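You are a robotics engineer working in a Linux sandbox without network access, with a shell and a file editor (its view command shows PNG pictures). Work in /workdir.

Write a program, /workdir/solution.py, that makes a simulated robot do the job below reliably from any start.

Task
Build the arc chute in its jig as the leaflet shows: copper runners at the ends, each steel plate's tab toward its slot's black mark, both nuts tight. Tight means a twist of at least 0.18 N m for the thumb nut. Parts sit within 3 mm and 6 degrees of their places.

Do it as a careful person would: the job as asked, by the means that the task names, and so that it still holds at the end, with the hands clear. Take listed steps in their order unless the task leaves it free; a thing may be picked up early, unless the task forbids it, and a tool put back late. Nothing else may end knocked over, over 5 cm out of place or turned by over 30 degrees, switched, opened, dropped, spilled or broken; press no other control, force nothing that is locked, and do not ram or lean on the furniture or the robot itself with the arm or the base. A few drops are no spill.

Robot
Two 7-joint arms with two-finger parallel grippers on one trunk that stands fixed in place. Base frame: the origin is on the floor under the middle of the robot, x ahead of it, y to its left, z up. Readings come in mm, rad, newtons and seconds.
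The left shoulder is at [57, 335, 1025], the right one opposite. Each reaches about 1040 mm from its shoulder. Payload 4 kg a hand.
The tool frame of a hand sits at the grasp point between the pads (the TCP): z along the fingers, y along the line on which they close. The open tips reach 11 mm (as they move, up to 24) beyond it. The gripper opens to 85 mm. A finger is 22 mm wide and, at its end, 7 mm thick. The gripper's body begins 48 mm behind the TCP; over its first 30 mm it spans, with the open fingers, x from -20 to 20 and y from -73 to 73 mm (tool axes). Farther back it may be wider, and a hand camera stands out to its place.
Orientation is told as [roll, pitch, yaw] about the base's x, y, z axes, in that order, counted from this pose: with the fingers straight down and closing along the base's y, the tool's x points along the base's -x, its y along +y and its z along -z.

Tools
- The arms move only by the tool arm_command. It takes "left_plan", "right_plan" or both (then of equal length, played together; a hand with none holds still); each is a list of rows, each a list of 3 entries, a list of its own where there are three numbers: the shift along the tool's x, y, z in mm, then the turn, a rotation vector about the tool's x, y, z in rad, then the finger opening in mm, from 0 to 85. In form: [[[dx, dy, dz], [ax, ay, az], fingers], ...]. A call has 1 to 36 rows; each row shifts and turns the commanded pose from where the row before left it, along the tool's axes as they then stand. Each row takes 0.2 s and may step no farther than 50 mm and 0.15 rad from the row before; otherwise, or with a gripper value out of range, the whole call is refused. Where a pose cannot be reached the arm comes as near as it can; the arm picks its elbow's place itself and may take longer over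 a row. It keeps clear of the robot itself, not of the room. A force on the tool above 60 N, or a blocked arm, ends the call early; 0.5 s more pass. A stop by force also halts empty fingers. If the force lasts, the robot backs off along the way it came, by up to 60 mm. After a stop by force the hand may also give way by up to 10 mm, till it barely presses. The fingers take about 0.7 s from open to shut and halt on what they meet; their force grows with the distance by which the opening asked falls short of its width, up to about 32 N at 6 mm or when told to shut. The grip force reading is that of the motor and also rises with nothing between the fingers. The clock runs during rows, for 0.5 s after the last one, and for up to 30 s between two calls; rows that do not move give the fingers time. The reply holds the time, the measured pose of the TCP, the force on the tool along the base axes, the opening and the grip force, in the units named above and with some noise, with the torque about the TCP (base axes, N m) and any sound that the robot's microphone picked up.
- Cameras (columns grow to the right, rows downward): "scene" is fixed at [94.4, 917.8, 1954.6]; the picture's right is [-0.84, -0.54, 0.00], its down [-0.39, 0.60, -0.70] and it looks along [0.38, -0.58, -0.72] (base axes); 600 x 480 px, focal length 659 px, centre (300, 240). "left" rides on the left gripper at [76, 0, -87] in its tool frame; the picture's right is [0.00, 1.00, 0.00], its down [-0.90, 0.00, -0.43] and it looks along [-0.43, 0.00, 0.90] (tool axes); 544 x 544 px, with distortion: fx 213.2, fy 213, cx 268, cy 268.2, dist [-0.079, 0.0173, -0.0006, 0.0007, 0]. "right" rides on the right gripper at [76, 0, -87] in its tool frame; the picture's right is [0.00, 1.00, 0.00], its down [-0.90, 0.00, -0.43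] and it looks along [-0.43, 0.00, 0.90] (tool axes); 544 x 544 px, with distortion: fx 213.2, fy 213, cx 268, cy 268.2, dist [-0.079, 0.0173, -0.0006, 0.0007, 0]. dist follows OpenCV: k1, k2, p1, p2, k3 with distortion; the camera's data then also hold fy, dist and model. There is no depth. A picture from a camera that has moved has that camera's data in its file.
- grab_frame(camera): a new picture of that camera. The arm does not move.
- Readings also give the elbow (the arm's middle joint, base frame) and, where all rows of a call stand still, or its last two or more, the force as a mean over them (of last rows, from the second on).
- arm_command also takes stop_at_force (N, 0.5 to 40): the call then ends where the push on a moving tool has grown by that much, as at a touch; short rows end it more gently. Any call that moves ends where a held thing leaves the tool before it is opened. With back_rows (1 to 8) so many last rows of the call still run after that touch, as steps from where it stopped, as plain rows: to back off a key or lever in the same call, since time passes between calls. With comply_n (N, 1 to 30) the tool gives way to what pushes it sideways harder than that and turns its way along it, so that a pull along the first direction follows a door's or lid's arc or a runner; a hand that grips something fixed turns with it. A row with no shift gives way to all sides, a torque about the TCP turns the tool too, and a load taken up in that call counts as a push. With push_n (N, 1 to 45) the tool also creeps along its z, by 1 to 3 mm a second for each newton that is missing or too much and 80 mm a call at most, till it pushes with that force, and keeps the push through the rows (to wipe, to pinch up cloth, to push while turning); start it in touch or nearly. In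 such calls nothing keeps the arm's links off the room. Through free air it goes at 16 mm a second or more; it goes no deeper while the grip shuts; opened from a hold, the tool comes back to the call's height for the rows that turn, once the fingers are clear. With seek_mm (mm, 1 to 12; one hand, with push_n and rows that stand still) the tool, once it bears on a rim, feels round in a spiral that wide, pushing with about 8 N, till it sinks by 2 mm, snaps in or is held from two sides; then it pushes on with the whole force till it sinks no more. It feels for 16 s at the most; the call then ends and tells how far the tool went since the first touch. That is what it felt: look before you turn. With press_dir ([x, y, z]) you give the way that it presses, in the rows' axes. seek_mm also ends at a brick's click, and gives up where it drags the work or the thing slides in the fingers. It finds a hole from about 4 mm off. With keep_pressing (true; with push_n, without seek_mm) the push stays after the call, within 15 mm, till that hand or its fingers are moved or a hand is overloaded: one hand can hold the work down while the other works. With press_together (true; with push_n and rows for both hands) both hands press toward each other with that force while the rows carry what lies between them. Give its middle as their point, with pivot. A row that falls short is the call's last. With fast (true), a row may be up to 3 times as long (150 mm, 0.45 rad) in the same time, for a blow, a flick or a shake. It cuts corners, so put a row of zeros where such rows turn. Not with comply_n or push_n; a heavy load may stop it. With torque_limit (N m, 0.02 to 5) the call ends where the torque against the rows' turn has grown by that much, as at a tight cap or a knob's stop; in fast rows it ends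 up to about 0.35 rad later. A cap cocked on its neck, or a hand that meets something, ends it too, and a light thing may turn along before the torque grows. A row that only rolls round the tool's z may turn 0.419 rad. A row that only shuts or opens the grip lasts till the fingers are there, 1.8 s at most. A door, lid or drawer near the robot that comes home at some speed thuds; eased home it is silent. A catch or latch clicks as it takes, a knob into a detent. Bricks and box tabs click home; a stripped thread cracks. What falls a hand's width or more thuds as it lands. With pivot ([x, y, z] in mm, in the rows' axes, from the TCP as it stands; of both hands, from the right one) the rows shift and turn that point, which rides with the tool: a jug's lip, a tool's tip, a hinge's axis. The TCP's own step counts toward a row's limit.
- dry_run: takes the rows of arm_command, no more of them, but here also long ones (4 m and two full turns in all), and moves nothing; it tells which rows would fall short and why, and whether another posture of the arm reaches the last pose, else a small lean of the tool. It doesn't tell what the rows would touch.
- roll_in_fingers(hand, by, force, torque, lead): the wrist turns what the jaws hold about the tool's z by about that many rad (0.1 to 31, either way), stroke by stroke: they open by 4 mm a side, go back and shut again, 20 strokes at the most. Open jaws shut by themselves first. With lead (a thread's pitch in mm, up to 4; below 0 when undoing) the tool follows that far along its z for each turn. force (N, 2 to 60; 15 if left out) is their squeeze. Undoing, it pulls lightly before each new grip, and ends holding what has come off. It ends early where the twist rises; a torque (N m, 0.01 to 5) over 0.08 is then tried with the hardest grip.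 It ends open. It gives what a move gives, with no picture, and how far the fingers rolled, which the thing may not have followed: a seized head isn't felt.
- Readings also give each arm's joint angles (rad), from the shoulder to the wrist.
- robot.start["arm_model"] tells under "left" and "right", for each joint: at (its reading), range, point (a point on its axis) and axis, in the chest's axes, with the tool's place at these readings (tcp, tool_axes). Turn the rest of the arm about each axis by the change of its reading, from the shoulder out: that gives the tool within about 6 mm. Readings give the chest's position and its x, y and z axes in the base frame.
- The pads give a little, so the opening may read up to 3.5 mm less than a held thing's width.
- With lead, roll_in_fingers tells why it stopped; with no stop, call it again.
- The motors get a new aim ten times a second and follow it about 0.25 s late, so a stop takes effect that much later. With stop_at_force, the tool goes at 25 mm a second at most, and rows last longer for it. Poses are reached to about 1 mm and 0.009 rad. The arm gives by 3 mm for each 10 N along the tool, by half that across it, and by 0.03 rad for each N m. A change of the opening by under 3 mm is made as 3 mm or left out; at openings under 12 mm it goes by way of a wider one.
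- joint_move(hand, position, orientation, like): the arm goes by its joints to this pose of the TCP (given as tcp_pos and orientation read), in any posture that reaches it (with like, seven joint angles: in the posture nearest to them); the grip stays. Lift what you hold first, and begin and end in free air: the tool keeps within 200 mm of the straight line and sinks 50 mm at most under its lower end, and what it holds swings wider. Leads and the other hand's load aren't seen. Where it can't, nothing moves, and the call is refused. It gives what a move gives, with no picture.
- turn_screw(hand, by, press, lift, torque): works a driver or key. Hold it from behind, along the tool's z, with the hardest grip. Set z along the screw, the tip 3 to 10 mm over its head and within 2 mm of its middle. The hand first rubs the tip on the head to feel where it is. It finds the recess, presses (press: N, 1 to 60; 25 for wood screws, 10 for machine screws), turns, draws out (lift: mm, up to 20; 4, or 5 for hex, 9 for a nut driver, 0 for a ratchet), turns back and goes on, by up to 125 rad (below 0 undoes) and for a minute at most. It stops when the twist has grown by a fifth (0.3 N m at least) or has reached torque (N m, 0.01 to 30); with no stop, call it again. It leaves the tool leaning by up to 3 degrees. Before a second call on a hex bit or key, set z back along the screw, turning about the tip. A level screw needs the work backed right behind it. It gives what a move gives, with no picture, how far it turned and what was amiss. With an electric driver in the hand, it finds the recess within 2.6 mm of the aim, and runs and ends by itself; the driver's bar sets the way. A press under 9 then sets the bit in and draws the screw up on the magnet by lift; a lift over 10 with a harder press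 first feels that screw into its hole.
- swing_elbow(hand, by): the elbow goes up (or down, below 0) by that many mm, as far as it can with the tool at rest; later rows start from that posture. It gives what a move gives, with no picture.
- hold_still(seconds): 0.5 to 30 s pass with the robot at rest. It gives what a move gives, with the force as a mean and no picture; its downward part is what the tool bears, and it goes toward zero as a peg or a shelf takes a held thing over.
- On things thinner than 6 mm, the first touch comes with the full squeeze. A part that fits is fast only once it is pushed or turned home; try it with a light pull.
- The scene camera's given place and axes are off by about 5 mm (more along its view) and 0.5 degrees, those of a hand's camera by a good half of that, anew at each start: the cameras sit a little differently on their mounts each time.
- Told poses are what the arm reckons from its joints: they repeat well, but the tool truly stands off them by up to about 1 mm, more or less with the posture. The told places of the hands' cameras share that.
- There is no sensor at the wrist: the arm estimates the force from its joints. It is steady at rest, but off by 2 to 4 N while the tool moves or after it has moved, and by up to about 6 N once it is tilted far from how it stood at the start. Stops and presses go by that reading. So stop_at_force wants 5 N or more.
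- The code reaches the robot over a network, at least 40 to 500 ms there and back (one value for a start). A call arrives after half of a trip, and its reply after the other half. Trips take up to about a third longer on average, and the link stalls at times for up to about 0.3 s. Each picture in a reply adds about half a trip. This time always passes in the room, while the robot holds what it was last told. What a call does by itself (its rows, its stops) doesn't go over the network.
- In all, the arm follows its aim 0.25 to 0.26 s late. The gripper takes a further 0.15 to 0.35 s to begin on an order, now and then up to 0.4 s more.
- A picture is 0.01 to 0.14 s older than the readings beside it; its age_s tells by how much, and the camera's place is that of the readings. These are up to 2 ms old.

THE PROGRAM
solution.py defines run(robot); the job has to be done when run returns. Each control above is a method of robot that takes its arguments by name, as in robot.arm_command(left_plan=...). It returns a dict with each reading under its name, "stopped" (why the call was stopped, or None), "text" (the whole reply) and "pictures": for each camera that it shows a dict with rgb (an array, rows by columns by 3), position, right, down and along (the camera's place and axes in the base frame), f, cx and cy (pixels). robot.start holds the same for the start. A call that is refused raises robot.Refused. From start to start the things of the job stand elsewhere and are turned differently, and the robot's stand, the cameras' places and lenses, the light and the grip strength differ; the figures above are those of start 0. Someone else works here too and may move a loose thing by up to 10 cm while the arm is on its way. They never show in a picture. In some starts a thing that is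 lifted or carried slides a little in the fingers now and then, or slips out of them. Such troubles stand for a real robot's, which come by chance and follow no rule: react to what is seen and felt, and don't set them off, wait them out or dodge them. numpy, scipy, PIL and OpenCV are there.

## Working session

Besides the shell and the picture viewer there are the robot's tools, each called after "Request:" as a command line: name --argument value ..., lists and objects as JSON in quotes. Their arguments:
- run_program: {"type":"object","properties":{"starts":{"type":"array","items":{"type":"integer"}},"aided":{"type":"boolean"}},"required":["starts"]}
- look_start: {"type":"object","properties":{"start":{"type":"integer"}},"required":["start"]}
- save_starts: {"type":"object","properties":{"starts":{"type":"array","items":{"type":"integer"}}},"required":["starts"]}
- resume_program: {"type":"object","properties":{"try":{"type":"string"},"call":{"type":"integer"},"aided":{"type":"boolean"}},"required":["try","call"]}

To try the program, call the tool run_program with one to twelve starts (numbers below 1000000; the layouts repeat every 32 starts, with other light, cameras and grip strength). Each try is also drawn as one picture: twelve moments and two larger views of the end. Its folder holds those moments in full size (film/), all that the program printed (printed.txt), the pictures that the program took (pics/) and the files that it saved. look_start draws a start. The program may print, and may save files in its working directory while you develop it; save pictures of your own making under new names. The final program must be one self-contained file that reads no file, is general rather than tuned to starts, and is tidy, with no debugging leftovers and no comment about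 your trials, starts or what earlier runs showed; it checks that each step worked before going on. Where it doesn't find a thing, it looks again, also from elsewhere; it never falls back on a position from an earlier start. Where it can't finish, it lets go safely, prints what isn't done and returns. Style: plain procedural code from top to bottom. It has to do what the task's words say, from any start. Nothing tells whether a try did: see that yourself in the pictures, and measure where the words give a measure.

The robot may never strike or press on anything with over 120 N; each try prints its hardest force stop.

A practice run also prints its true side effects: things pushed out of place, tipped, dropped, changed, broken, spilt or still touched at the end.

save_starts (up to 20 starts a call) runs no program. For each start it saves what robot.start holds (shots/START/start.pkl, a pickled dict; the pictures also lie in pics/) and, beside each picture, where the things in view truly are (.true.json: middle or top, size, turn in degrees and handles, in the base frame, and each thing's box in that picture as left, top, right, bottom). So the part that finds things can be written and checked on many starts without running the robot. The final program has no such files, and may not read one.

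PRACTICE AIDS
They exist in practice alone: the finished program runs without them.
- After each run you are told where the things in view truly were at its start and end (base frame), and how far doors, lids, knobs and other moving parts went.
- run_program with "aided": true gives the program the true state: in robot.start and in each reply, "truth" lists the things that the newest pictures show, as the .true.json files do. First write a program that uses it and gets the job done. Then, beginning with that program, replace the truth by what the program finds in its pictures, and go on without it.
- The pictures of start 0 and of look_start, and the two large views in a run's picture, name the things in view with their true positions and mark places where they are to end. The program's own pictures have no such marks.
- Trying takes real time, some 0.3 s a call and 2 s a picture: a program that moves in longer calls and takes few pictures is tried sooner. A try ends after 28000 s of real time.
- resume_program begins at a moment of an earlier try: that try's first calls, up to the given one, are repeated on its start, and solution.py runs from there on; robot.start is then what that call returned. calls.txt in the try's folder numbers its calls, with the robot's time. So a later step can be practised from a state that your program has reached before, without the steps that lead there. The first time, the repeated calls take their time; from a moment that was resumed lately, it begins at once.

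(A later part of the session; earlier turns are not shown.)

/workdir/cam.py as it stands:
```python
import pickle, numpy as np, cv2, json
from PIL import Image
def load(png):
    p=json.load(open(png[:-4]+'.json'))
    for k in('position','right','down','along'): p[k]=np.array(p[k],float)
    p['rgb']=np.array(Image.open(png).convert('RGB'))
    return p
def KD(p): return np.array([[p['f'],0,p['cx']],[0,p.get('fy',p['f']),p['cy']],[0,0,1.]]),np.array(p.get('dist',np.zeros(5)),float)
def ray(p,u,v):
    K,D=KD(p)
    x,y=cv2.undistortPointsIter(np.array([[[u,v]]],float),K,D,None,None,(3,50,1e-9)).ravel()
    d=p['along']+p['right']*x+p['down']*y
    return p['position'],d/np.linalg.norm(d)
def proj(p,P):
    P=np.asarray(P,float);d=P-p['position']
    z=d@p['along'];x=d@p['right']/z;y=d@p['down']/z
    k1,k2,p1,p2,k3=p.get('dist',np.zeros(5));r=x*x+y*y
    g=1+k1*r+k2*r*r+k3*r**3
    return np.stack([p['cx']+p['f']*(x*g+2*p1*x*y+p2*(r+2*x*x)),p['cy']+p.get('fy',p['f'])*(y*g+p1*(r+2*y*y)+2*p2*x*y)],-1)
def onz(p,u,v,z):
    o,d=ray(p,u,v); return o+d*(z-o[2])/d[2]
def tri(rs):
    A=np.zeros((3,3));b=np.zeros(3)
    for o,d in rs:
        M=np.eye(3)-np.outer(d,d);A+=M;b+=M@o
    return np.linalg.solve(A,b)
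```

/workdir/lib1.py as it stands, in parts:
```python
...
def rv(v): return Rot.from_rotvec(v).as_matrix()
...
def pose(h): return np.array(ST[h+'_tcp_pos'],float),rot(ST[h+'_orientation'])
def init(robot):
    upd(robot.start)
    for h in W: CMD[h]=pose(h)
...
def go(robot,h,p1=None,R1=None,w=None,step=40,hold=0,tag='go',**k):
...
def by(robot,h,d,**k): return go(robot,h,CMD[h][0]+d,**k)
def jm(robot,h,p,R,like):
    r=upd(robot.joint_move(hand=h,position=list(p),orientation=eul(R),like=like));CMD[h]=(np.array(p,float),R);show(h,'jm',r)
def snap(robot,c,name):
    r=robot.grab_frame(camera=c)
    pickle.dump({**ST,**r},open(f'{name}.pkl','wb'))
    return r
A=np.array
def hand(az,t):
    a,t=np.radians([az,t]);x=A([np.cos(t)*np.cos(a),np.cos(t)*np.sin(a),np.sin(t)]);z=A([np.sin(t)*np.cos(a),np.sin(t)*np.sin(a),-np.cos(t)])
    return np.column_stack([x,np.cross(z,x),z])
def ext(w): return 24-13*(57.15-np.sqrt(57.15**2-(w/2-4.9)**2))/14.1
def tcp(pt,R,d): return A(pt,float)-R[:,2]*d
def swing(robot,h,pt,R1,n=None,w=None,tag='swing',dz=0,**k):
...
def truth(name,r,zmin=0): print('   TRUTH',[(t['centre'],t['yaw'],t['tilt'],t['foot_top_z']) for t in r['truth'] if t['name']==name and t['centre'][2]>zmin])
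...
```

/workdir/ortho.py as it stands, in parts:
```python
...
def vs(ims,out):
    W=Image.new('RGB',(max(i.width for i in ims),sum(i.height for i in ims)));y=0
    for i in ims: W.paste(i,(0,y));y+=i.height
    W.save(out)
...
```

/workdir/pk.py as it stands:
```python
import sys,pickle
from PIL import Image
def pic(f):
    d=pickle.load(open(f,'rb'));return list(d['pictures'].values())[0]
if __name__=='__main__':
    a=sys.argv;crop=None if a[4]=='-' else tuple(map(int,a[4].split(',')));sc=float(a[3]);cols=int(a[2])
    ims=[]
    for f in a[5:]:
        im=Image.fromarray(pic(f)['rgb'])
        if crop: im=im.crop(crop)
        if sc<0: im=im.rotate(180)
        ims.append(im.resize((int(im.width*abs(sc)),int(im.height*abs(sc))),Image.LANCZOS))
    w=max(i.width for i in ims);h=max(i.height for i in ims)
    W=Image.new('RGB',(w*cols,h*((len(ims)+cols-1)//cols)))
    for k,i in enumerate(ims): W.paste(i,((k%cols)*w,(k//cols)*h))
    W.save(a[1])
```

Request:
resume_program --try "runs/007_start0" --call 131 --aided true

```text
start 0: the program ran to its end; ended at 258 s after 37 calls; force stops 0; side effects: none; picture: runs/008_start0/film.png
truly, at the start (base frame, mm): arc runner middle [750.0, 345.0, 784.0], turned -90.0 degrees; splitter plate middle [750.0, 323.0, 784.0], turned -90.0 degrees; splitter plate middle [750.0, 301.0, 784.0], turned -90.0 degrees; splitter plate middle [750.0, 281.0, 784.0], turned -90.0 degrees; splitter plate middle [750.0, 259.0, 784.0], turned -90.0 degrees; splitter plate middle [750.0, 237.0, 784.0], turned -90.0 degrees; splitter plate middle [750.0, 215.0, 784.0], turned -90.0 degrees; splitter plate middle [750.0, -213.0, 784.0], turned -90.0 degrees; splitter plate middle [750.0, -235.0, 784.0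], turned -90.0 degrees; splitter plate middle [750.0, -257.0, 784.0], turned -90.0 degrees; splitter plate middle [750.0, -281.0, 784.0], turned -90.0 degrees; splitter plate middle [750.0, -301.0, 784.0], turned -90.0 degrees; splitter plate middle [750.0, -325.0, 784.0], turned -90.0 degrees; arc runner middle [750.0, -345.0, 784.0], turned -90.0 degrees; chute hood middle [603.0, 284.0, 759.0], turned 106.0 degrees; flame filter middle [842.0, -453.0, 744.0], turned -131.0 degrees
truly, at the end (base frame, mm): arc runner middle [726.0, 65.0, 791.0], turned -90.0 degrees; splitter plate middle [750.0, 323.0, 784.0], turned -90.0 degrees; splitter plate middle [750.0, 301.0, 784.0], turned -90.0 degrees; splitter plate middle [750.0, 281.0, 784.0], turned -90.0 degrees; splitter plate middle [750.0, 259.0, 784.0], turned -90.0 degrees; splitter plate middle [750.0, -213.0, 784.0], turned -90.0 degrees; splitter plate middle [750.0, -235.0, 784.0], turned -90.0 degrees; splitter plate middle [750.0, -257.0, 784.0], turned -90.0 degrees; splitter plate middle [750.0, -281.0, 784.0], turned -90.0 degrees; splitter plate middle [750.0, -301.0, 784.0], turned -90.0 degrees; chute hood middle [602.0, 284.0, 759.0], turned 106.0 degrees; flame filter middle [725.0, 0.0, 826.0], turned -90.0 degrees; vent grille middle [726.0, 0.0, 837.0], turned -90.0 degrees; thumb nut middle [619.0, 364.0, 754.0], turned -47.0 degrees; chute housing middle [725.0, 0.0, 807.0], turned -90.0 degrees; leaflet middle [927.0, 59.0, 873.0], turned -101.0 degrees
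e: 0.2
right_joint angles: [-0.445, 1.407, -1.381, 0.995, 0.382, 1.098, 1.321]
right_elbow: [429.0, -518.0, 1098.9]
left joints allow a turn about the tool's z of: [2.269, -4.363]
chest position: [0.0, 0.0, 1024.9]
chest axes: [[1.0, 0.0, 0.0], [0.0, 1.0, 0.0], [0.0, 0.0, 1.0]]
[]
go         t=216.9 p=[723.1  90.2 889.9] err=[-0.89  1.43  0.37] rot=[ 2.53 -2.42  2.69] F=[-0.2, -0.4, -0.8] T=[0.09, -0.09, 0.04] w=35.9 g=0.0  []
swing      t=221.1 p=[719.2  79.2 889.9] err=[-1.31 -0.04  0.37] rot=[-0.04  0.05  0.46] F=[-0.7, 0.2, 0.7] T=[-0.21, 0.1, -0.08] w=35.9 g=0.1  []
grip       t=222.5 p=[718.6  80.  890.2] err=[-1.91  0.76  0.67] rot=[ 1.24 -1.48 -0.54] F=[-0.9, -0.4, 1.1] T=[0.11, -0.11, -0.08] w=0.0 g=26.3  []
swing      t=226.6 p=[722.3  90.1 889.9] err=[-1.69  1.33  0.67] rot=[ 0.06  0.01 -0.33] F=[0.5, 0.3, 1.6] T=[0.21, 0.15, -0.19] w=0.0 g=26.0  []
[]
go         t=228.3 p=[722.3  90.1 889.8] err=[-1.69  1.33  0.57] rot=[2.03 0.36 2.67] F=[0.6, -0.9, 0.1] T=[0.21, 0.13, -0.27] w=35.9 g=0.0  []
swing      t=233.2 p=[718.1  81.3 890.9] err=[-2.41  2.06  1.67] rot=[-4.05  1.91 -2.22] F=[-0.6, -0.9, 1.2] T=[0.24, 0.22, -0.24] w=35.9 g=0.1  []
grip       t=234.4 p=[718.   81.2 891. ] err=[-2.51  1.96  1.77] rot=[-4.05  1.91 -2.22] F=[-0.8, -0.9, 1.3] T=[0.24, 0.2, -0.24] w=0.0 g=25.7  []
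swing      t=238.9 p=[720.8  90.2 890.2] err=[-3.19  1.43  1.27] rot=[-1.25 -4.04  0.04] F=[0.0, -0.3, 0.2] T=[0.02, -0.01, -0.13] w=0.0 g=26.3  []
[]
go         t=240.6 p=[721.   90.7 889.9] err=[-2.99  1.93  0.97] rot=[ 0.72 -3.69  1.04] F=[0.7, 0.0, 0.3] T=[0.14, 0.06, -0.14] w=35.9 g=0.1  []
swing      t=244.8 p=[716.8  80.9 890.2] err=[-3.71  1.66  1.27] rot=[-2.77  0.38 -2.22] F=[-0.9, -0.4, -0.3] T=[0.15, -0.02, -0.03] w=35.9 g=0.2  []
grip       t=246.1 p=[717.7  81.4 890.6] err=[-2.81  2.16  1.67] rot=[-2.77  0.38 -4.22] F=[-0.4, -0.5, -0.3] T=[0.03, 0.12, -0.01] w=0.0 g=25.8  []
swing      t=250.3 p=[720.4  91.4 890.2] err=[-3.59  2.63  1.57] rot=[-1.25 -4.04  1.04] F=[0.7, -0.5, 0.9] T=[0.24, 0.21, -0.18] w=0.0 g=25.8  []
[]
go         t=251.9 p=[720.3  91.5 890.1] err=[-3.69  2.73  1.47] rot=[-1.25 -4.04  3.04] F=[0.7, -0.5, 0.8] T=[0.24, 0.21, -0.18] w=35.9 g=0.1  []
swing      t=256.1 p=[715.6  81.5 889.7] err=[-4.91  2.26  1.07] rot=[3.71 5.81 2.85] F=[-0.6, 0.7, 0.9] T=[-0.05, 0.03, -0.26] w=35.9 g=0.1  []
grip       t=257.5 p=[715.9  81.5 890.7] err=[-4.61  2.26  2.07] rot=[-2.77  0.37  0.78] F=[-0.4, 0.6, 0.6] T=[-0.12, 0.1, -0.05] w=0.0 g=25.7  []
```

```bash
cd /workdir; cut -c1-230 runs/008_start0/printed.txt | head -60; python3 pk.py v/a.png 3 1 - runs/008_start0/n{0,1,2,3}.pkl runs/008_start0/w{3,4}.pkl
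```

```text
go         t=191.9 p=[683.2 391.8 867.7] err=[ 0.15 -0.2  -0.15] rot=[ 2.81 -1.94 -2.56] F=[0.0, 0.0, 1.0] T=[-0.04, 0.29, -0.23] w=50.4 g=0.0  []
go         t=194.2 p=[683.8 392.1 767.7] err=[ 0.75  0.1  -0.15] rot=[ 3.76  0.06 -2.22] F=[-1.2, 0.1, 0.2] T=[0.14, 0.14, -0.11] w=50.4 g=0.0  []
grip       t=196.2 p=[683.8 392.3 768. ] err=[0.75 0.3  0.15] rot=[ 3.75 -1.94 -2.22] F=[-1.2, 0.2, 0.3] T=[0.17, 0.16, -0.1] w=26.5 g=31.7  []
go         t=197.4 p=[682.8 391.8 798. ] err=[-0.25 -0.2   0.15] rot=[ 3.75 -1.94 -2.22] F=[-0.6, -0.1, -1.0] T=[0.01, 0.12, 0.03] w=26.5 g=31.7  []
go         t=198.9 p=[683.  391.3 923.4] err=[-0.05 -0.7   0.55] rot=[ 2.82  0.06 -0.57] F=[-0.3, 0.6, -0.1] T=[-0.18, 0.2, -0.12] w=26.5 g=31.5  []
go         t=201.2 p=[718.8  78.1 916.5] err=[-1.64 -1.07 -1.35] rot=[ 6.05 -1.38 -3.16] F=[0.3, 0.8, 0.1] T=[-0.18, 0.12, -0.15] w=0.0 g=25.5 stopped in row 8 (left hand): the held thing left the tool; the commanded pose is now t
go         t=202.4 p=[720.   79.5 901.2] err=[-0.44  0.33  0.35] rot=[-1.44 -1.2  -0.69] F=[-0.3, 0.7, 1.3] T=[0.04, -0.01, -0.13] w=0.0 g=25.8  []
   TRUTH []
go         t=205.5 p=[ 699.7 -100.1  914.7] err=[-0.3 -0.1 -0.3] rot=[-3.84  2.19  3.15] F=[0.4, -3.0, 1.3] T=[0.16, -0.1, -0.06] w=85.3 g=0.2  []
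   TRUTH []
touch      t=209.8 p=[720.8  79.3 890.5] err=[0.36 0.13 9.65] rot=[-1.44 -1.2  -1.69] F=[-0.5, -0.3, 0.6] T=[-0.04, 0.32, -0.25] w=0.0 g=25.6 stopped in row 19 (left hand): the force on the tool changed by as much as was asked; th
clock: 209.8
left_tcp_pos: [720.8, 79.3, 890.5]
left_orientation: [-0.002, 0.354, -2.449]
left_ft_force: [-0.5, -0.3, 0.6]
left_wrist_torque: [-0.04, 0.32, -0.25]
left_width: 0.0
left_finger_force: 25.6
left_joint angles: [0.412, 1.019, -0.271, 0.787, 0.592, 1.278, -1.391]
left_elbow: [390.2, 192.3, 1245.9]
right_tcp_pos: [699.7, -99.9, 914.7]
right_orientation: [-0.003, 0.989, -1.574]
right_ft_force: [0.1, -2.0, 0.4]
right_wrist_torque: [0.26, -0.13, -0.06]
right_width: 85.3
right_finger_force: 0.2
right_joint angles: [-0.445, 1.408, -1.381, 0.995, 0.382, 1.1, 1.321]
right_elbow: [429.0, -518.0, 1098.9]
left joints allow a turn about the tool's z of: [4.538, -1.92]
chest position: [0.0, 0.0, 1024.9]
chest axes: [[1.0, 0.0, 0.0], [0.0, 1.0, 0.0], [0.0, 0.0, 1.0]]
stopped in row 19 (left hand): the force on the tool changed by as much as was asked; the commanded pose now lies on the row's line, as far along as the tool got
   TRUTH []
nut bottom 862.6493528262542
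go         t=210.7 p=[720.8  79.3 890.5] err=[0.36 0.13 0.7 ] rot=[-1.44 -1.2  -0.69] F=[-0.6, -0.1, 1.9] T=[-0.03, 0.32, -0.27] w=0.0 g=22.1  []
swing      t=215.3 p=[723.3  90.3 890.2] err=[-0.69  1.53  0.67] rot=[ 2.52 -2.42  0.69] F=[-0.5, 0.1, 0.4] T=[0.12, -0.09, 0.02] w=0.0 g=25.7  []
clock: 215.3
left_tcp_pos: [723.3, 90.3, 890.2]
left_orientation: [-0.003, 0.347, 1.745]
left_ft_force: [-0.5, 0.1, 0.4]
left_wrist_torque: [0.12, -0.09, 0.02]
left_width: 0.0
left_finger_force: 25.7
left_joint angles: [-0.075, 1.161, -1.007, 0.791, 0.627, 1.269, 0.874]
left_elbow: [441.9, 367.0, 1198.2]
right_tcp_pos: [699.7, -99.8, 914.8]
right_orientation: [-0.003, 0.989, -1.574]
right_ft_force: [1.0, -2.0, 0.2]
right_wrist_torque: [0.33, 0.02, -0.08]
right_width: 85.3
right_finger_force: 0.2
right_joint angles: [-0.445, 1.407, -1.381, 0.995, 0.382, 1.098, 1.321]
right_elbow: [429.0, -518.0, 1098.9]
left joints allow a turn about the tool's z of: [2.269, -4.363]
chest position: [0.0, 0.0, 1024.9]
chest axes: [[1.0, 0.0, 0.0], [0.0, 1.0, 0.0], [0.0, 0.0, 1.0]]
[]
go         t=216.9 p=[723.1  90.2 889.9] err=[-0.89  1.43  0.37] rot=[ 2.53 -2.42  2.69] F=[-0.2, -0.4, -0.8] T=[0.09, -0.09, 0.04] w=35.9 g=0.0  []
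swing      t=221.1 p=[719.2  79.2 889.9] err=[-1.31 -0.04  0.37] rot=[-0.04  0.05  0.46] F=[-0.7, 0.2, 0.7] T=[-0.21, 0.1, -0.08] w=35.9 g=0.1  []
grip       t=222.5 p=[718.6  80.  890.2] err=[-1.91  0.76  0.67] rot=[ 1.24 -1.48 -0.54] F=[-0.9, -0.4, 1.1] T=[0.11, -0.11, -0.08] w=0.0 g=26.3  []
```

View /workdir/v/a.png

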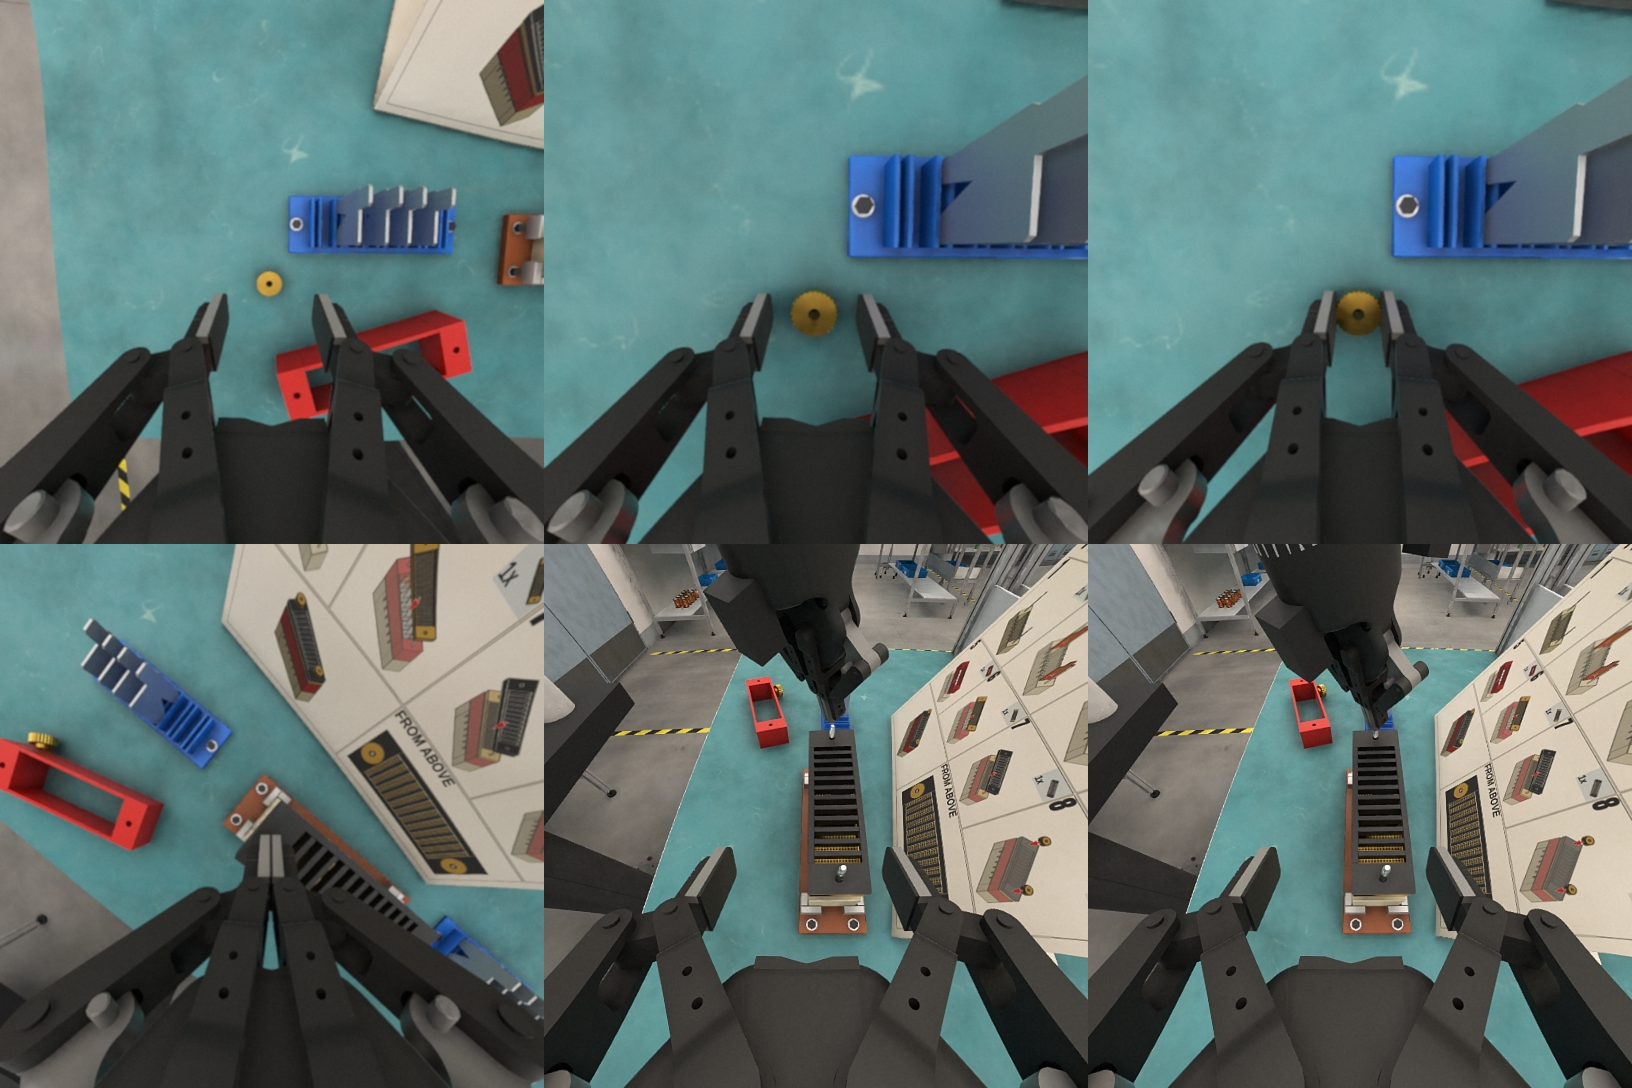

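View /workdir/runs/008_start0/film.png

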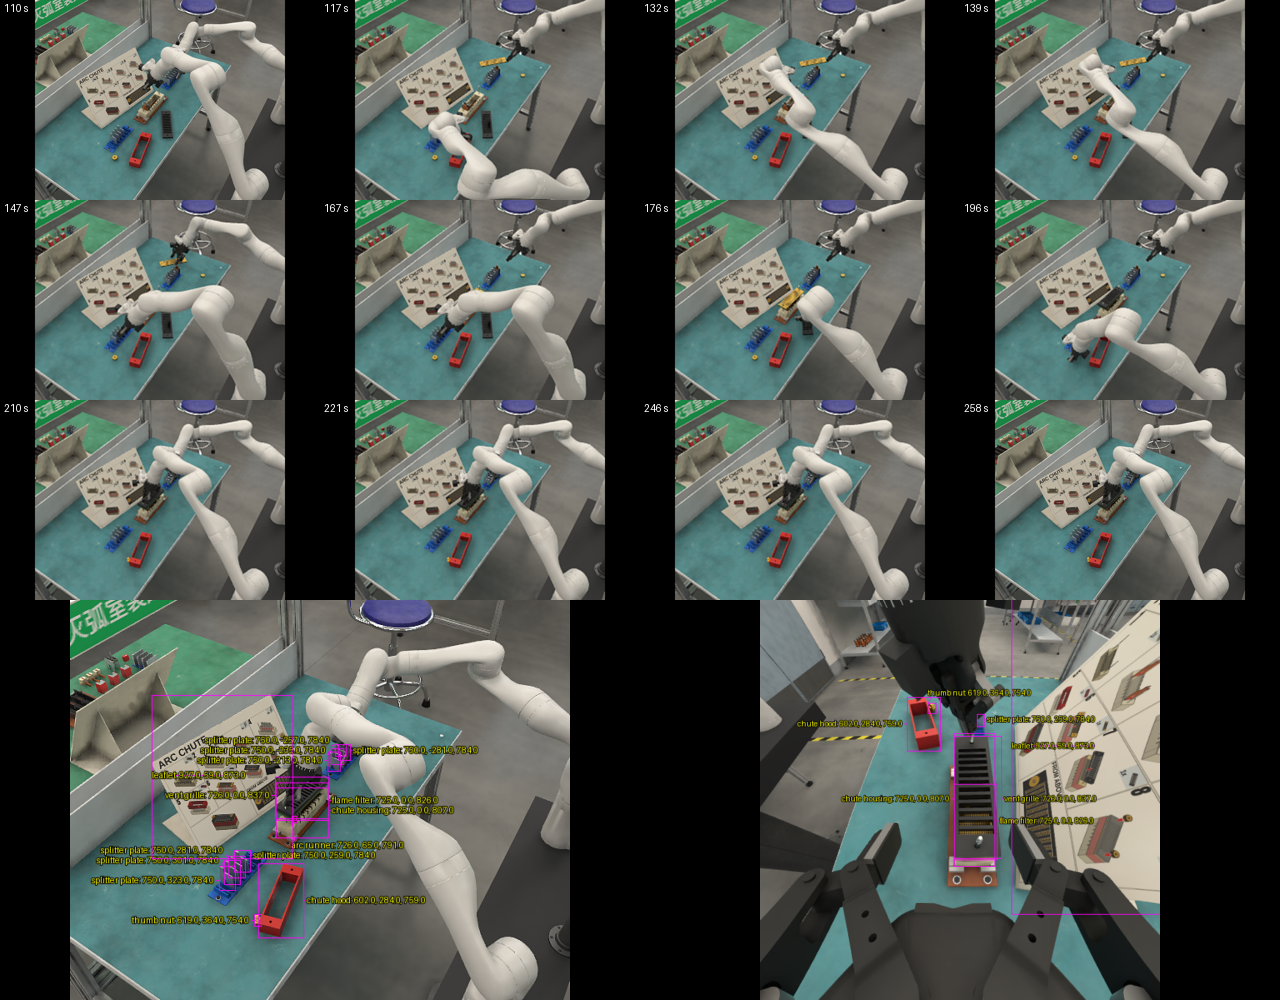

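```bash
cd /workdir; grep "left the tool" runs/008_start0/printed.txt; ls runs/008_start0 runs/008_start0/film runs/008_start0/pics | head -100; diff <(head -131 runs/008_start0/calls.txt) runs/007_start0/calls.txt | head -40; sed -n 70,84p runs/007_start0/calls.txt
```

```text
go         t=201.2 p=[718.8  78.1 916.5] err=[-1.64 -1.07 -1.35] rot=[ 6.05 -1.38 -3.16] F=[0.3, 0.8, 0.1] T=[-0.18, 0.12, -0.15] w=0.0 g=25.5 stopped in row 8 (left hand): the held thing left the tool; the commanded pose is now the measured one ['heard', 'stopped in row 8 (left hand)']
runs/008_start0:
calls.txt
film
film.png
n0.pkl
n1.pkl
n2.pkl
n3.pkl
n6.pkl
pics
printed.txt
solution.py
w3.pkl
w4.pkl
w50.pkl
w51.pkl
w52.pkl
w53.pkl

runs/008_start0/film:
00_110s.png
01_117s.png
02_132s.png
03_139s.png
04_147s.png
05_167s.png
06_176s.png
07_196s.png
08_210s.png
09_221s.png
10_246s.png
11_258s.png

runs/008_start0/pics:
162_left.json
162_left.png
164_left.json
164_left.png
167_left.json
167_left.png
172_left.json
172_left.png
174_right.json
174_right.png
177_right.json
177_right.png
180_right.json
180_right.png
186_right.json
186_right.png
192_right.json
192_right.png
198_right.json
198_right.png
202_left.json
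202_left.png
81,131c81,131
< 81 123.8 s arm_command
< 82 126.7 s arm_command
< 83 126.8 s grab_frame
< 84 128.9 s arm_command
< 85 129.0 s grab_frame
< 86 129.1 s grab_frame
< 87 131.9 s arm_command
< 88 131.9 s grab_frame
< 89 135.7 s arm_command
< 90 137.7 s arm_command
< 91 139.0 s arm_command
< 92 139.1 s grab_frame
< 93 142.4 s arm_command
< 94 144.8 s arm_command
< 95 144.9 s grab_frame
< 96 147.1 s arm_command
< 97 148.9 s arm_command
< 98 149.0 s grab_frame
< 99 150.2 s arm_command
< 100 151.5 s arm_command
< 101 154.7 s arm_command
< 102 154.7 s grab_frame
< 103 156.1 s arm_command
< 104 156.2 s grab_frame
< 105 156.3 s grab_frame
< 106 158.9 s arm_command
< 107 159.0 s grab_frame
< 108 160.8 s arm_command
< 109 162.5 s arm_command
< 110 163.9 s arm_command
< 111 163.9 s grab_frame
< 112 167.0 s arm_command
< 113 169.9 s arm_command
< 114 170.0 s grab_frame
< 115 172.2 s arm_command
< 116 174.0 s arm_command
< 117 174.1 s grab_frame
< 118 176.0 s arm_command
< 119 177.2 s arm_command
70 108.6 s grab_frame
71 108.7 s grab_frame
72 109.5 s arm_command
73 111.5 s arm_command
74 114.4 s arm_command
75 117.0 s arm_command
76 117.1 s grab_frame
77 119.3 s arm_command
78 121.2 s arm_command
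79 121.2 s grab_frame
80 122.5 s arm_command
81 123.6 s arm_command
82 125.9 s arm_command
83 125.9 s grab_frame
84 127.3 s arm_command
```

```bash
cd /workdir; cat lib1.py > solution.py; cat >> solution.py <<'EOF'
def run(robot):
    init(robot)
    for h,s in(('left',1),('right',-1)): jm(robot,h,[620,280*s,950],hand(0,30),[0.1,0.8,0,1.2,0,0.8,0])
    def stack(h,c,az,t,H,depth,seat,azj,n,wd):
        T=hand(az,t);tt=np.radians(t)
        e=ext(wd);low=e*np.cos(tt)+11*np.sin(tt)
        off=A([0,0,H-depth+low])-(e-6)*np.sin(tt)*A([np.cos(np.radians(az)),np.sin(np.radians(az)),0])
        c=A([*c,740.])
        for k in range(3):
            go(robot,h,c+off+[0,0,100],T,w=80)
            go(robot,h,c+off,step=15,hold=1);go(robot,h,w=0,tag='grip')
            by(robot,h,[0,0,30],step=10);r=by(robot,h,[0,0,115])
            if r[h+'_width']>20: break
            print(r['text'])
        off=rv([0,0,np.radians(azj-az)])@off
        j=A([725,0,873.])
        go(robot,h,j+off+[-40,0,10],hand(azj,t))
        go(robot,h,j+off,hold=2);r=snap(robot,h,n+'3')
        for nm in('chute hood','flame filter','vent grille'): truth(nm,r,790)
        by(robot,h,[0,0,-14],step=1.5,stop_at_force=8,tag='enter')
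        go(robot,h,A([725,0,seat+2])+off,step=4,stop_at_force=12,tag='down')
        go(robot,h,w=72,hold=2);by(robot,h,[0,0,70],step=20);r=snap(robot,h,n+'5')
        for nm in('chute hood','flame filter','vent grille'): truth(nm,r,790)
        go(robot,h,[650,330*(1 if h=='left' else -1),950],hand(0,30))
    stack('left',(603,284),-74,30,39,18,794,-90,'h',56)
    stack('right',(842,-453),49,30,8,7,833,90,'f',52)
    stack('left',(583,58),-55,30,12,11,841,-90,'g',56)
    h='left';t=20
    def at(c,az,zb):  # nut axis c, nut bottom zb
        return tcp([c[0],c[1],zb+11.5],hand(az,t),ext(27)-6)
    c=(689,392)
    go(robot,h,at(c,0,840),hand(0,t),w=50);snap(robot,h,'n0')
    go(robot,h,at(c,0,740),step=15,hold=1);snap(robot,h,'n1');go(robot,h,w=0,tag='grip');snap(robot,h,'n2')
    by(robot,h,[0,0,30],step=10);by(robot,h,[0,0,125])
    s=(725,83)
    go(robot,h,at(s,40,890),hand(40,t))
    r=go(robot,h,at(s,40,873),hold=2)
    if r[h+'_width']<20: return
    r=snap(robot,h,'n3');truth('thumb nut',r,790)
    go(robot,'right',[700,-100,915],hand(90,57));r=snap(robot,'right','w3');truth('thumb nut',r,790)
    r=by(robot,h,[0,0,-20],step=1,stop_at_force=6,tag='touch')
    r=snap(robot,'right','w4');truth('thumb nut',r,790);snap(robot,h,'n4')
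    z=pose(h)[0][2]-at(s,40,0)[2];print('nut bottom',z)
    go(robot,h,at(s,40,z-.7))
    for k in range(3):
        r=swing(robot,h,A([*s,870.]),hand(-80,t),dz=-.3,torque_limit=.4);
        print(r.get('heard'))
        r=snap(robot,'right',f'w5{k}');print([x for x in r['truth'] if x['name']=='thumb nut'])
        go(robot,h,w=36,hold=1)
        swing(robot,h,A([*s,870.]),hand(40,t))
        go(robot,h,w=0,tag='grip')
    snap(robot,h,'n6')
EOF
```

```text
(no output)
```

Request:
run_program --starts '[0]' --aided true

```text
start 0: the program ran to its end; ended at 144 s after 77 calls; force stops 0; side effects: chute nut0 is still touched; picture: runs/009_start0/film.png
truly, at the start (base frame, mm): arc runner middle [750.0, 345.0, 784.0], turned -90.0 degrees; splitter plate middle [750.0, 323.0, 784.0], turned -90.0 degrees; splitter plate middle [750.0, 301.0, 784.0], turned -90.0 degrees; splitter plate middle [750.0, 281.0, 784.0], turned -90.0 degrees; splitter plate middle [750.0, 259.0, 784.0], turned -90.0 degrees; splitter plate middle [750.0, 237.0, 784.0], turned -90.0 degrees; splitter plate middle [750.0, 215.0, 784.0], turned -90.0 degrees; splitter plate middle [750.0, -213.0, 784.0], turned -90.0 degrees; splitter plate middle [750.0, -235.0, 784.0], turned -90.0 degrees; splitter plate middle [750.0, -257.0, 784.0], turned -90.0 degrees; splitter plate middle [750.0, -281.0, 784.0], turned -90.0 degrees; splitter plate middle [750.0, -301.0, 784.0], turned -90.0 degrees; splitter plate middle [750.0, -325.0, 784.0], turned -90.0 degrees; arc runner middle [750.0, -345.0, 784.0], turned -90.0 degrees; chute hood middle [603.0, 284.0, 759.0], turned 106.0 degrees; flame filter middle [842.0, -453.0, 744.0], turned -131.0 degrees
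truly, at the end (base frame, mm): arc runner middle [750.0, 345.0, 784.0], turned -90.0 degrees; splitter plate middle [750.0, 323.0, 784.0], turned -90.0 degrees; splitter plate middle [750.0, 301.0, 784.0], turned -90.0 degrees; splitter plate middle [750.0, 281.0, 784.0], turned -90.0 degrees; splitter plate middle [750.0, 259.0, 784.0], turned -90.0 degrees; splitter plate middle [750.0, 237.0, 784.0], turned -90.0 degrees; splitter plate middle [750.0, 215.0, 784.0], turned -90.0 degrees; splitter plate middle [750.0, -213.0, 784.0], turned -90.0 degrees; splitter plate middle [750.0, -235.0, 784.0], turned -90.0 degrees; splitter plate middle [750.0, -257.0, 784.0], turned -90.0 degrees; splitter plate middle [750.0, -281.0, 784.0], turned -90.0 degrees; chute hood middle [724.0, 1.0, 813.0], turned 90.0 degrees; flame filter middle [725.0, 0.0, 836.0], turned -90.0 degrees; vent grille middle [725.0, -1.0, 846.0], turned -90.0 degrees; thumb nut middle [724.0, 83.0, 865.0], turned 54.0 degrees; chute housing middle [724.0, 0.0, 808.0], turned -90.0 degrees
w=26.5 g=31.5  []
   TRUTH []
go         t=104.9 p=[ 701.3 -100.1  915.7] err=[ 1.3 -0.1  0.7] rot=[ 1.16 -1.09  3.12] F=[1.3, -2.8, -1.2] T=[0.56, 0.19, -0.1] w=72.3 g=0.0  []
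   TRUTH []
touch      t=110.0 p=[720.9  79.5 887.6] err=[0.46 0.33 6.75] rot=[0.11 2.79 2.14] F=[-1.1, 0.5, 1.4] T=[-0.09, 0.16, -0.24] w=26.5 g=32.0 stopped in row 20 (left hand): the force on the tool changed by as much as was asked; the commanded pose now lies on the row's line, as far along as the tool got ['stopped in row 20 (left hand)']
   TRUTH []
nut bottom 859.7493528262543
go         t=111.0 p=[720.9  79.5 887.6] err=[0.46 0.33 0.7 ] rot=[0. 0. 0.] F=[-1.1, 1.0, 2.4] T=[-0.11, 0.15, -0.27] w=26.5 g=32.3  []
swing      t=115.2 p=[723.4  89.1 887. ] err=[-0.6   0.2   0.41] rot=[ 1.38 -1.66  4.35] F=[1.0, -0.1, -0.7] T=[0.2, 0.05, -0.19] w=26.0 g=32.1  []
None
[]
go         t=116.6 p=[723.2  89.7 886.8] err=[-0.8   0.8   0.21] rot=[ 1.38 -1.66  4.35] F=[0.3, 0.0, -0.9] T=[0.02, 0.02, -0.37] w=36.4 g=0.0  []
swing      t=120.8 p=[719.6  79.1 886.7] err=[-0.79 -0.09  0.11] rot=[1.4  1.26 2.14] F=[-0.5, -0.5, 1.2] T=[0.12, 0.33, -0.05] w=36.4 g=0.0  []
grip       t=122.0 p=[719.7  79.1 886.6] err=[-0.69 -0.09  0.01] rot=[-1.56 -2.53 -1.57] F=[1.8, -2.3, 0.9] T=[0.08, 0.02, -0.08] w=26.0 g=32.0  []
swing      t=126.1 p=[723.1  89.8 886.1] err=[-0.9   0.9  -0.19] rot=[-4.38 -3.62 -2.3 ] F=[3.8, -1.6, -0.1] T=[0.41, -0.04, -0.31] w=26.0 g=32.0  []
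None
[]
go         t=127.6 p=[721.4  90.1 886.3] err=[-2.6   1.2   0.01] rot=[-4.38 -3.62 -2.3 ] F=[0.7, 0.4, -0.1] T=[0.15, 0.24, -0.34] w=36.4 g=0.0  []
swing      t=131.7 p=[718.   80.5 886.2] err=[-2.39  1.31 -0.09] rot=[-5.5   0.68  4.1 ] F=[-0.8, -0.1, 0.3] T=[0.13, 0.18, -0.27] w=36.4 g=0.0  []
grip       t=132.9 p=[718.8  78.6 887.2] err=[-1.59 -0.59  0.91] rot=[-7.16 -4.63 -0.61] F=[1.2, -1.9, 0.8] T=[-0.04, 0.05, -0.05] w=26.0 g=31.6  []
swing      t=137.1 p=[722.   90.8 886.9] err=[-2.    1.9   0.91] rot=[-2.74 -7.15 -0.92] F=[3.0, 1.0, -0.5] T=[0.01, -0.35, -0.09] w=26.0 g=31.7  []
None
[]
go         t=138.5 p=[721.2  90.3 886.8] err=[-2.8   1.4   0.81] rot=[-3.73 -7.32 -0.92] F=[-0.4, 0.3, 0.0] T=[0.09, -0.11, -0.22] w=36.4 g=0.0  []
swing      t=142.8 p=[717.2  80.4 887. ] err=[-3.19  1.21  1.01] rot=[-6.36 -2.66  1.07] F=[-1.4, 0.0, 0.3] T=[0.1, -0.03, -0.3] w=36.4 g=0.0  []
grip       t=144.0 p=[717.7  78.5 887.4] err=[-2.69 -0.69  1.41] rot=[-7.23 -6.   -0.96] F=[1.4, -2.4, 0.3] T=[-0.02, 0.09, -0.17] w=26.0 g=32.1  []
```

```bash
cd /workdir; cut -c1-200 runs/009_start0/printed.txt | head -75 | tail -62; python3 pk.py v/a.png 3 3 190,110,370,290 runs/009_start0/w{3,4,50,51,52}.pkl; python3 pk.py v/b.png 3 3 180,220,360,400 runs/009_start0/n{3,4,6}.pkl;  python3 -c "
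from ortho import *
vs([Image.open('v/a.png'),Image.open('v/b.png')],'v/a.png')
import pickle
print(pickle.load(open('runs/009_start0/w51.pkl','rb'))['truth'])"
```

```text
down       t=33.0 p=[724.4   6.9 839.8] err=[-0.6   0.15  0.41] rot=[0.6  1.73 3.2 ] F=[1.3, -0.9, -1.8] T=[0.09, 0.11, -0.38] w=55.9 g=31.1  []
go         t=34.6 p=[724.7   6.7 839.6] err=[-0.3  -0.05  0.21] rot=[0.6  1.73 3.2 ] F=[1.3, -0.7, -0.3] T=[0.11, 0.11, -0.43] w=72.3 g=0.1  []
go         t=36.0 p=[724.8   6.7 909.8] err=[-0.2  -0.05  0.41] rot=[0.6  1.73 3.2 ] F=[0.9, 0.2, -0.7] T=[0.14, 0.18, -0.29] w=72.3 g=0.1  []
   TRUTH [([724.0, 1.0, 813.0], 90.0, 0, [793.0, 832.0])]
   TRUTH []
   TRUTH []
go         t=39.8 p=[650.1 329.6 949.6] err=[ 0.1 -0.4 -0.4] rot=[1.72 5.6  4.59] F=[-0.3, 0.6, 0.4] T=[-0.16, 0.17, -0.14] w=72.3 g=0.2  []
go         t=43.2 p=[ 837.3 -459.1  864.8] err=[-0.02 -0.71  0.74] rot=[-2.34 -0.26 -2.62] F=[0.7, -1.3, -1.1] T=[0.53, 0.01, -0.17] w=80.3 g=0.1  []
go         t=46.1 p=[ 837.7 -457.6  764.2] err=[0.38 0.79 0.14] rot=[-3.48 -1.57 -1.62] F=[0.4, -2.0, 0.7] T=[0.22, 0.03, 0.13] w=80.1 g=0.0  []
grip       t=48.0 p=[ 837.6 -458.1  764.1] err=[0.28 0.29 0.04] rot=[-3.48 -1.56 -3.62] F=[0.4, -1.4, 0.4] T=[0.19, 0.04, -0.02] w=52.0 g=31.4  []
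go         t=49.1 p=[ 837.  -458.7  793.6] err=[-0.32 -0.31 -0.46] rot=[-3.85  1.06 -2.62] F=[0.6, -1.0, -2.7] T=[0.21, 0.21, -0.12] w=52.0 g=31.6  []
go         t=50.6 p=[ 837.3 -457.3  908.4] err=[-0.02  1.09 -0.66] rot=[-2.34 -0.26 -2.62] F=[1.2, -1.3, -0.4] T=[0.19, 0.16, 0.07] w=52.0 g=31.2  []
go         t=53.9 p=[686.   -5.8 907.1] err=[1.   1.34 0.04] rot=[ 0.4  -1.73 -1.2 ] F=[0.8, 0.1, -2.1] T=[0.02, 0.12, -0.13] w=52.0 g=32.2  []
go         t=55.3 p=[726.   -6.8 897.5] err=[1.   0.34 0.44] rot=[ 1.4  -2.6  -1.71] F=[0.9, -1.2, -2.1] T=[0.22, -0.03, -0.07] w=52.0 g=31.6  []
   TRUTH [([724.0, 1.0, 813.0], 90.0, 0, [793.0, 832.0])]
   TRUTH [([726.0, 0.0, 878.0], -90.0, 0, [873.0, 882.0])]
   TRUTH []
enter      t=57.9 p=[725.9  -6.8 883.7] err=[0.9  0.34 0.64] rot=[ 1.4  -2.6  -1.71] F=[0.9, -1.7, -1.9] T=[0.39, 0.06, -0.05] w=52.0 g=31.6  []
down       t=59.7 p=[725.6  -6.8 859.1] err=[0.6  0.34 0.04] rot=[ 1.4  -2.6  -3.71] F=[-0.3, -0.4, -1.5] T=[0.19, 0.03, -0.2] w=52.0 g=31.6  []
go         t=61.2 p=[725.5  -6.8 859.2] err=[0.5  0.34 0.14] rot=[ 1.4  -1.73 -3.2 ] F=[-0.8, -0.7, -0.1] T=[0.28, -0.04, -0.29] w=72.3 g=0.1  []
go         t=62.6 p=[725.3  -7.3 929.4] err=[ 0.3  -0.16  0.34] rot=[ 0.4  -1.73 -3.2 ] F=[0.4, -2.8, 1.0] T=[0.21, 0.18, 0.07] w=72.3 g=0.0  []
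   TRUTH [([724.0, 1.0, 812.0], 90.0, 0, [793.0, 832.0])]
   TRUTH [([725.0, 0.0, 836.0], -90.0, 0, [832.0, 840.0])]
   TRUTH []
go         t=65.7 p=[ 650.1 -330.5  950.3] err=[ 0.1 -0.5  0.3] rot=[ 4.32 -3.41 -3.09] F=[1.1, -0.6, 0.1] T=[0.25, 0.07, -0.17] w=72.3 g=0.0  []
go         t=68.6 p=[579.7  64.1 863.7] err=[0.57 0.57 0.31] rot=[-2.61 -3.94  2.34] F=[0.8, -1.1, -0.1] T=[0.2, 0.31, -0.24] w=80.3 g=0.0  []
go         t=71.0 p=[579.7  64.4 763.7] err=[0.57 0.87 0.31] rot=[-2.79 -1.95  0.34] F=[1.3, 0.1, -0.3] T=[-0.01, 0.14, -0.11] w=80.3 g=0.0  []
grip       t=72.9 p=[579.5  64.5 763.6] err=[0.37 0.97 0.21] rot=[-2.79 -1.95  0.34] F=[1.5, -0.1, -0.3] T=[-0.06, 0.08, -0.11] w=55.9 g=31.3  []
go         t=74.8 p=[578.6  63.4 793.8] err=[-0.53 -0.13  0.41] rot=[-1.15 -0.8   0.34] F=[1.2, 0.7, -2.4] T=[0.0, 0.21, -0.39] w=55.9 g=31.8  []
go         t=75.9 p=[579.1  63.1 908.9] err=[-0.03 -0.43  0.51] rot=[-1.15 -0.81  2.34] F=[0.9, -0.3, -1.6] T=[0.21, 0.39, -0.29] w=55.9 g=31.3  []
go         t=77.5 p=[685.9   6.6 907.2] err=[ 0.9  -0.15  0.81] rot=[-3.41  4.32 -0.3 ] F=[1.7, -0.4, -1.9] T=[0.09, 0.32, -0.42] w=55.9 g=31.7  []
go         t=78.9 p=[725.3   6.8 897.1] err=[0.3  0.05 0.71] rot=[-3.41  3.45  2.2 ] F=[1.1, -0.3, -1.7] T=[0.02, 0.24, -0.37] w=55.9 g=31.4  []
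   TRUTH [([724.0, 1.0, 812.0], 90.0, 0, [793.0, 832.0])]
   TRUTH [([725.0, 0.0, 836.0], -90.0, 0, [832.0, 840.0])]
   TRUTH []
enter      t=81.7 p=[725.1   6.8 882.5] err=[0.1  0.05 0.11] rot=[-3.41  4.32  1.7 ] F=[0.5, 0.0, -1.3] T=[0.11, -0.03, -0.22] w=55.9 g=32.0  []
down       t=83.2 p=[725.6   6.4 866.7] err=[ 0.6  -0.35  0.31] rot=[-3.41  4.32  1.7 ] F=[0.3, 0.5, -1.1] T=[0.05, 0.03, -0.35] w=55.9 g=31.4  []
go         t=84.8 p=[725.5   6.4 866.9] err=[ 0.5  -0.35  0.51] rot=[-3.41  4.32  1.7 ] F=[0.7, 0.6, 0.1] T=[-0.03, 0.12, -0.39] w=72.3 g=0.0  []
go         t=86.1 p=[725.5   7.6 937.8] err=[0.5  0.85 1.41] rot=[-1.41  3.46  2.2 ] F=[0.3, 1.0, -0.8] T=[0.07, 0.03, -0.39] w=72.3 g=0.1  []
   TRUTH [([724.0, 1.0, 812.0], 90.0, 0, [793.0, 832.0])]
   TRUTH [([725.0, 0.0, 836.0], -90.0, 0, [832.0, 840.0])]
   TRUTH []
go         t=89.2 p=[649.  330.1 950.4] err=[-1.   0.1  0.4] rot=[-7.78 -3.42  0.08] F=[0.4, -0.9, 0.3] T=[0.22, 0.08, -0.14] w=72.3 g=0.0  []
go         t=91.2 p=[682.5 391.7 868.8] err=[-0.55 -0.3   0.95] rot=[-1.88 -1.93 -1.09] F=[-0.2, -0.4, -0.1] T=[0.21, 0.09, 0.0] w=50.4 g=0.0  []
go         t=93.4 p=[682.2 391.7 769.5] err=[-0.85 -0.3   1.65] rot=[-3.76 -1.93 -1.78] F=[-0.2, 0.2, 0.8] T=[0.05, 0.25, 0.03] w=50.4 g=0.1  []
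grip       t=95.6 p=[682.1 391.8 769.6] err=[-0.95 -0.2   1.75] rot=[-1.88 -3.93 -1.1 ] F=[-0.9, 0.5, 2.9] T=[0.12, 0.13, 0.08] w=26.5 g=31.7  []
go         t=96.9 p=[682.5 392.2 798.2] err=[-0.55  0.2   0.35] rot=[-1.88 -1.93 -1.09] F=[-0.7, 0.2, -0.9] T=[0.06, 0.13, -0.12] w=26.5 g=31.5  []
go         t=98.2 p=[681.9 392.4 923.5] err=[-1.15  0.4   0.65] rot=[-2.82  0.06  0.57] F=[-1.0, 0.1, 0.5] T=[0.05, -0.03, -0.01] w=26.5 g=31.4  []
go         t=100.7 p=[720.2  79.  919. ] err=[-0.24 -0.17  1.15] rot=[0.11 2.79 2.14] F=[-1.4, 0.2, -0.5] T=[-0.02, 0.01, -0.15] w=26.5 g=31.8  []
go         t=101.8 p=[720.4  79.7 902. ] err=[-0.04  0.53  1.15] rot=[0.11 2.79 2.14] F=[-0.9, 0.1, 0.0] T=[0.05, 0.27, -0.16] w=26.5 g=31.5  []
   TRUTH []
go         t=104.9 p=[ 701.3 -100.1  915.7] err=[ 1.3 -0.1  0.7] rot=[ 1.16 -1.09  3.12] F=[1.3, -2.8, -1.2] T=[0.56, 0.19, -0.1] w=72.3 g=0.0  []
   TRUTH []
touch      t=110.0 p=[720.9  79.5 887.6] err=[0.46 0.33 6.75] rot=[0.11 2.79 2.14] F=[-1.1, 0.5, 1.4] T=[-0.09, 0.16, -0.24] w=26.5 g=32.0 stopped in row 20 (left hand): the force on the tool changed 
   TRUTH []
nut bottom 859.7493528262543
go         t=111.0 p=[720.9  79.5 887.6] err=[0.46 0.33 0.7 ] rot=[0. 0. 0.] F=[-1.1, 1.0, 2.4] T=[-0.11, 0.15, -0.27] w=26.5 g=32.3  []
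swing      t=115.2 p=[723.4  89.1 887. ] err=[-0.6   0.2   0.41] rot=[ 1.38 -1.66  4.35] F=[1.0, -0.1, -0.7] T=[0.2, 0.05, -0.19] w=26.0 g=32.1  []
None
[]
go         t=116.6 p=[723.2  89.7 886.8] err=[-0.8   0.8   0.21] rot=[ 1.38 -1.66  4.35] F=[0.3, 0.0, -0.9] T=[0.02, 0.02, -0.37] w=36.4 g=0.0  []
swing      t=120.8 p=[719.6  79.1 886.7] err=[-0.79 -0.09  0.11] rot=[1.4  1.26 2.14] F=[-0.5, -0.5, 1.2] T=[0.12, 0.33, -0.05] w=36.4 g=0.0  []
[{'name': 'arc runner', 'centre': [750.0, 345.0, 784.0], 'size': [2.0, 44.0, 78.0], 'yaw': -90.0, 'tilt': 2, 'foot_top_z': [745.0, 823.0]}, {'name': 'splitter plate', 'centre': [750.0, 323.0, 784.0], 'size': [2.0, 44.0, 78.0], 'yaw': -90.0, 'tilt': 2, 'foot_top_z': [745.0, 823.0]}, {'name': 'splitter plate', 'centre': [750.0, 301.0, 784.0], 'size': [2.0, 44.0, 78.0], 'yaw': -90.0, 'tilt': 2, 'foot_top_z': [745.0, 823.0]}, {'name': 'splitter plate', 'centre': [750.0, 281.0, 784.0], 'size': [2.0, 44.0, 78.0], 'yaw': -90.0, 'tilt': 2, 'foot_top_z': [745.0, 823.0]}, {'name': 'splitter plate', 'centre': [750.0, 259.0, 784.0], 'size': [2.0, 44.0, 78.0], 'yaw': -90.0, 'tilt': 2, 'foot_top_z': [745.0, 823.0]}, {'name': 'splitter plate', 'centre': [750.0, 237.0, 784.0], 'size': [2.0, 44.0, 78.0], 'yaw': -90.0, 'tilt': 2, 'foot_top_z': [745.0, 823.0]}, {'name': 'splitter plate', 'centre': [750.0, 215.0, 784.0], 'size': [2.0, 44.0, 78.0], 'yaw': -90.0, 'tilt': 2, 'foot_top_z': [745.0, 823.0]}, {'name': 'splitter plate', 'centre': [750.0, -213.0, 784.0], 'size': [2.0, 44.0, 78.0], 'yaw': -90.0, 'tilt': 2, 'foot_top_z': [745.0, 823.0]}, {'name': 'splitter plate', 'centre': [750.0, -235.0, 784.0], 'size': [2.0, 44.0, 78.0], 'yaw': -90.0, 'tilt': 2, 'foot_top_z': [745.0, 823.0]}, {'name': 'splitter plate', 'centre': [750.0, -257.0, 784.0], 'size':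 [2.0, 44.0, 78.0], 'yaw': -90.0, 'tilt': 2, 'foot_top_z': [745.0, 823.0]}, {'name': 'splitter plate', 'centre': [750.0, -281.0, 784.0], 'size': [2.0, 44.0, 78.0], 'yaw': -90.0, 'tilt': 2, 'foot_top_z': [745.0, 823.0]}, {'name': 'splitter plate', 'centre': [750.0, -301.0, 784.0], 'size': [2.0, 44.0, 78.0], 'yaw': -90.0, 'tilt': 2, 'foot_top_z': [745.0, 823.0]}, {'name': 'splitter plate', 'centre': [750.0, -325.0, 784.0], 'size': [2.0, 44.0, 78.0], 'yaw': -90.0, 'tilt': 2, 'foot_top_z': [745.0, 823.0]}, {'name': 'arc runner', 'centre': [750.0, -345.0, 784.0], 'size': [2.0, 44.0, 78.0], 'yaw': -90.0, 'tilt': 2, 'foot_top_z': [745.0, 823.0]}, {'name': 'chute hood', 'centre': [724.0, 1.0, 813.0], 'size': [192.0, 56.0, 39.0], 'yaw': 90.0, 'tilt': 0, 'foot_top_z': [793.0, 832.0]}, {'name': 'flame filter', 'centre': [725.0, 0.0, 836.0], 'size': [192.0, 52.0, 8.0], 'yaw': -90.0, 'tilt': 0, 'foot_top_z': [832.0, 840.0]}]
```

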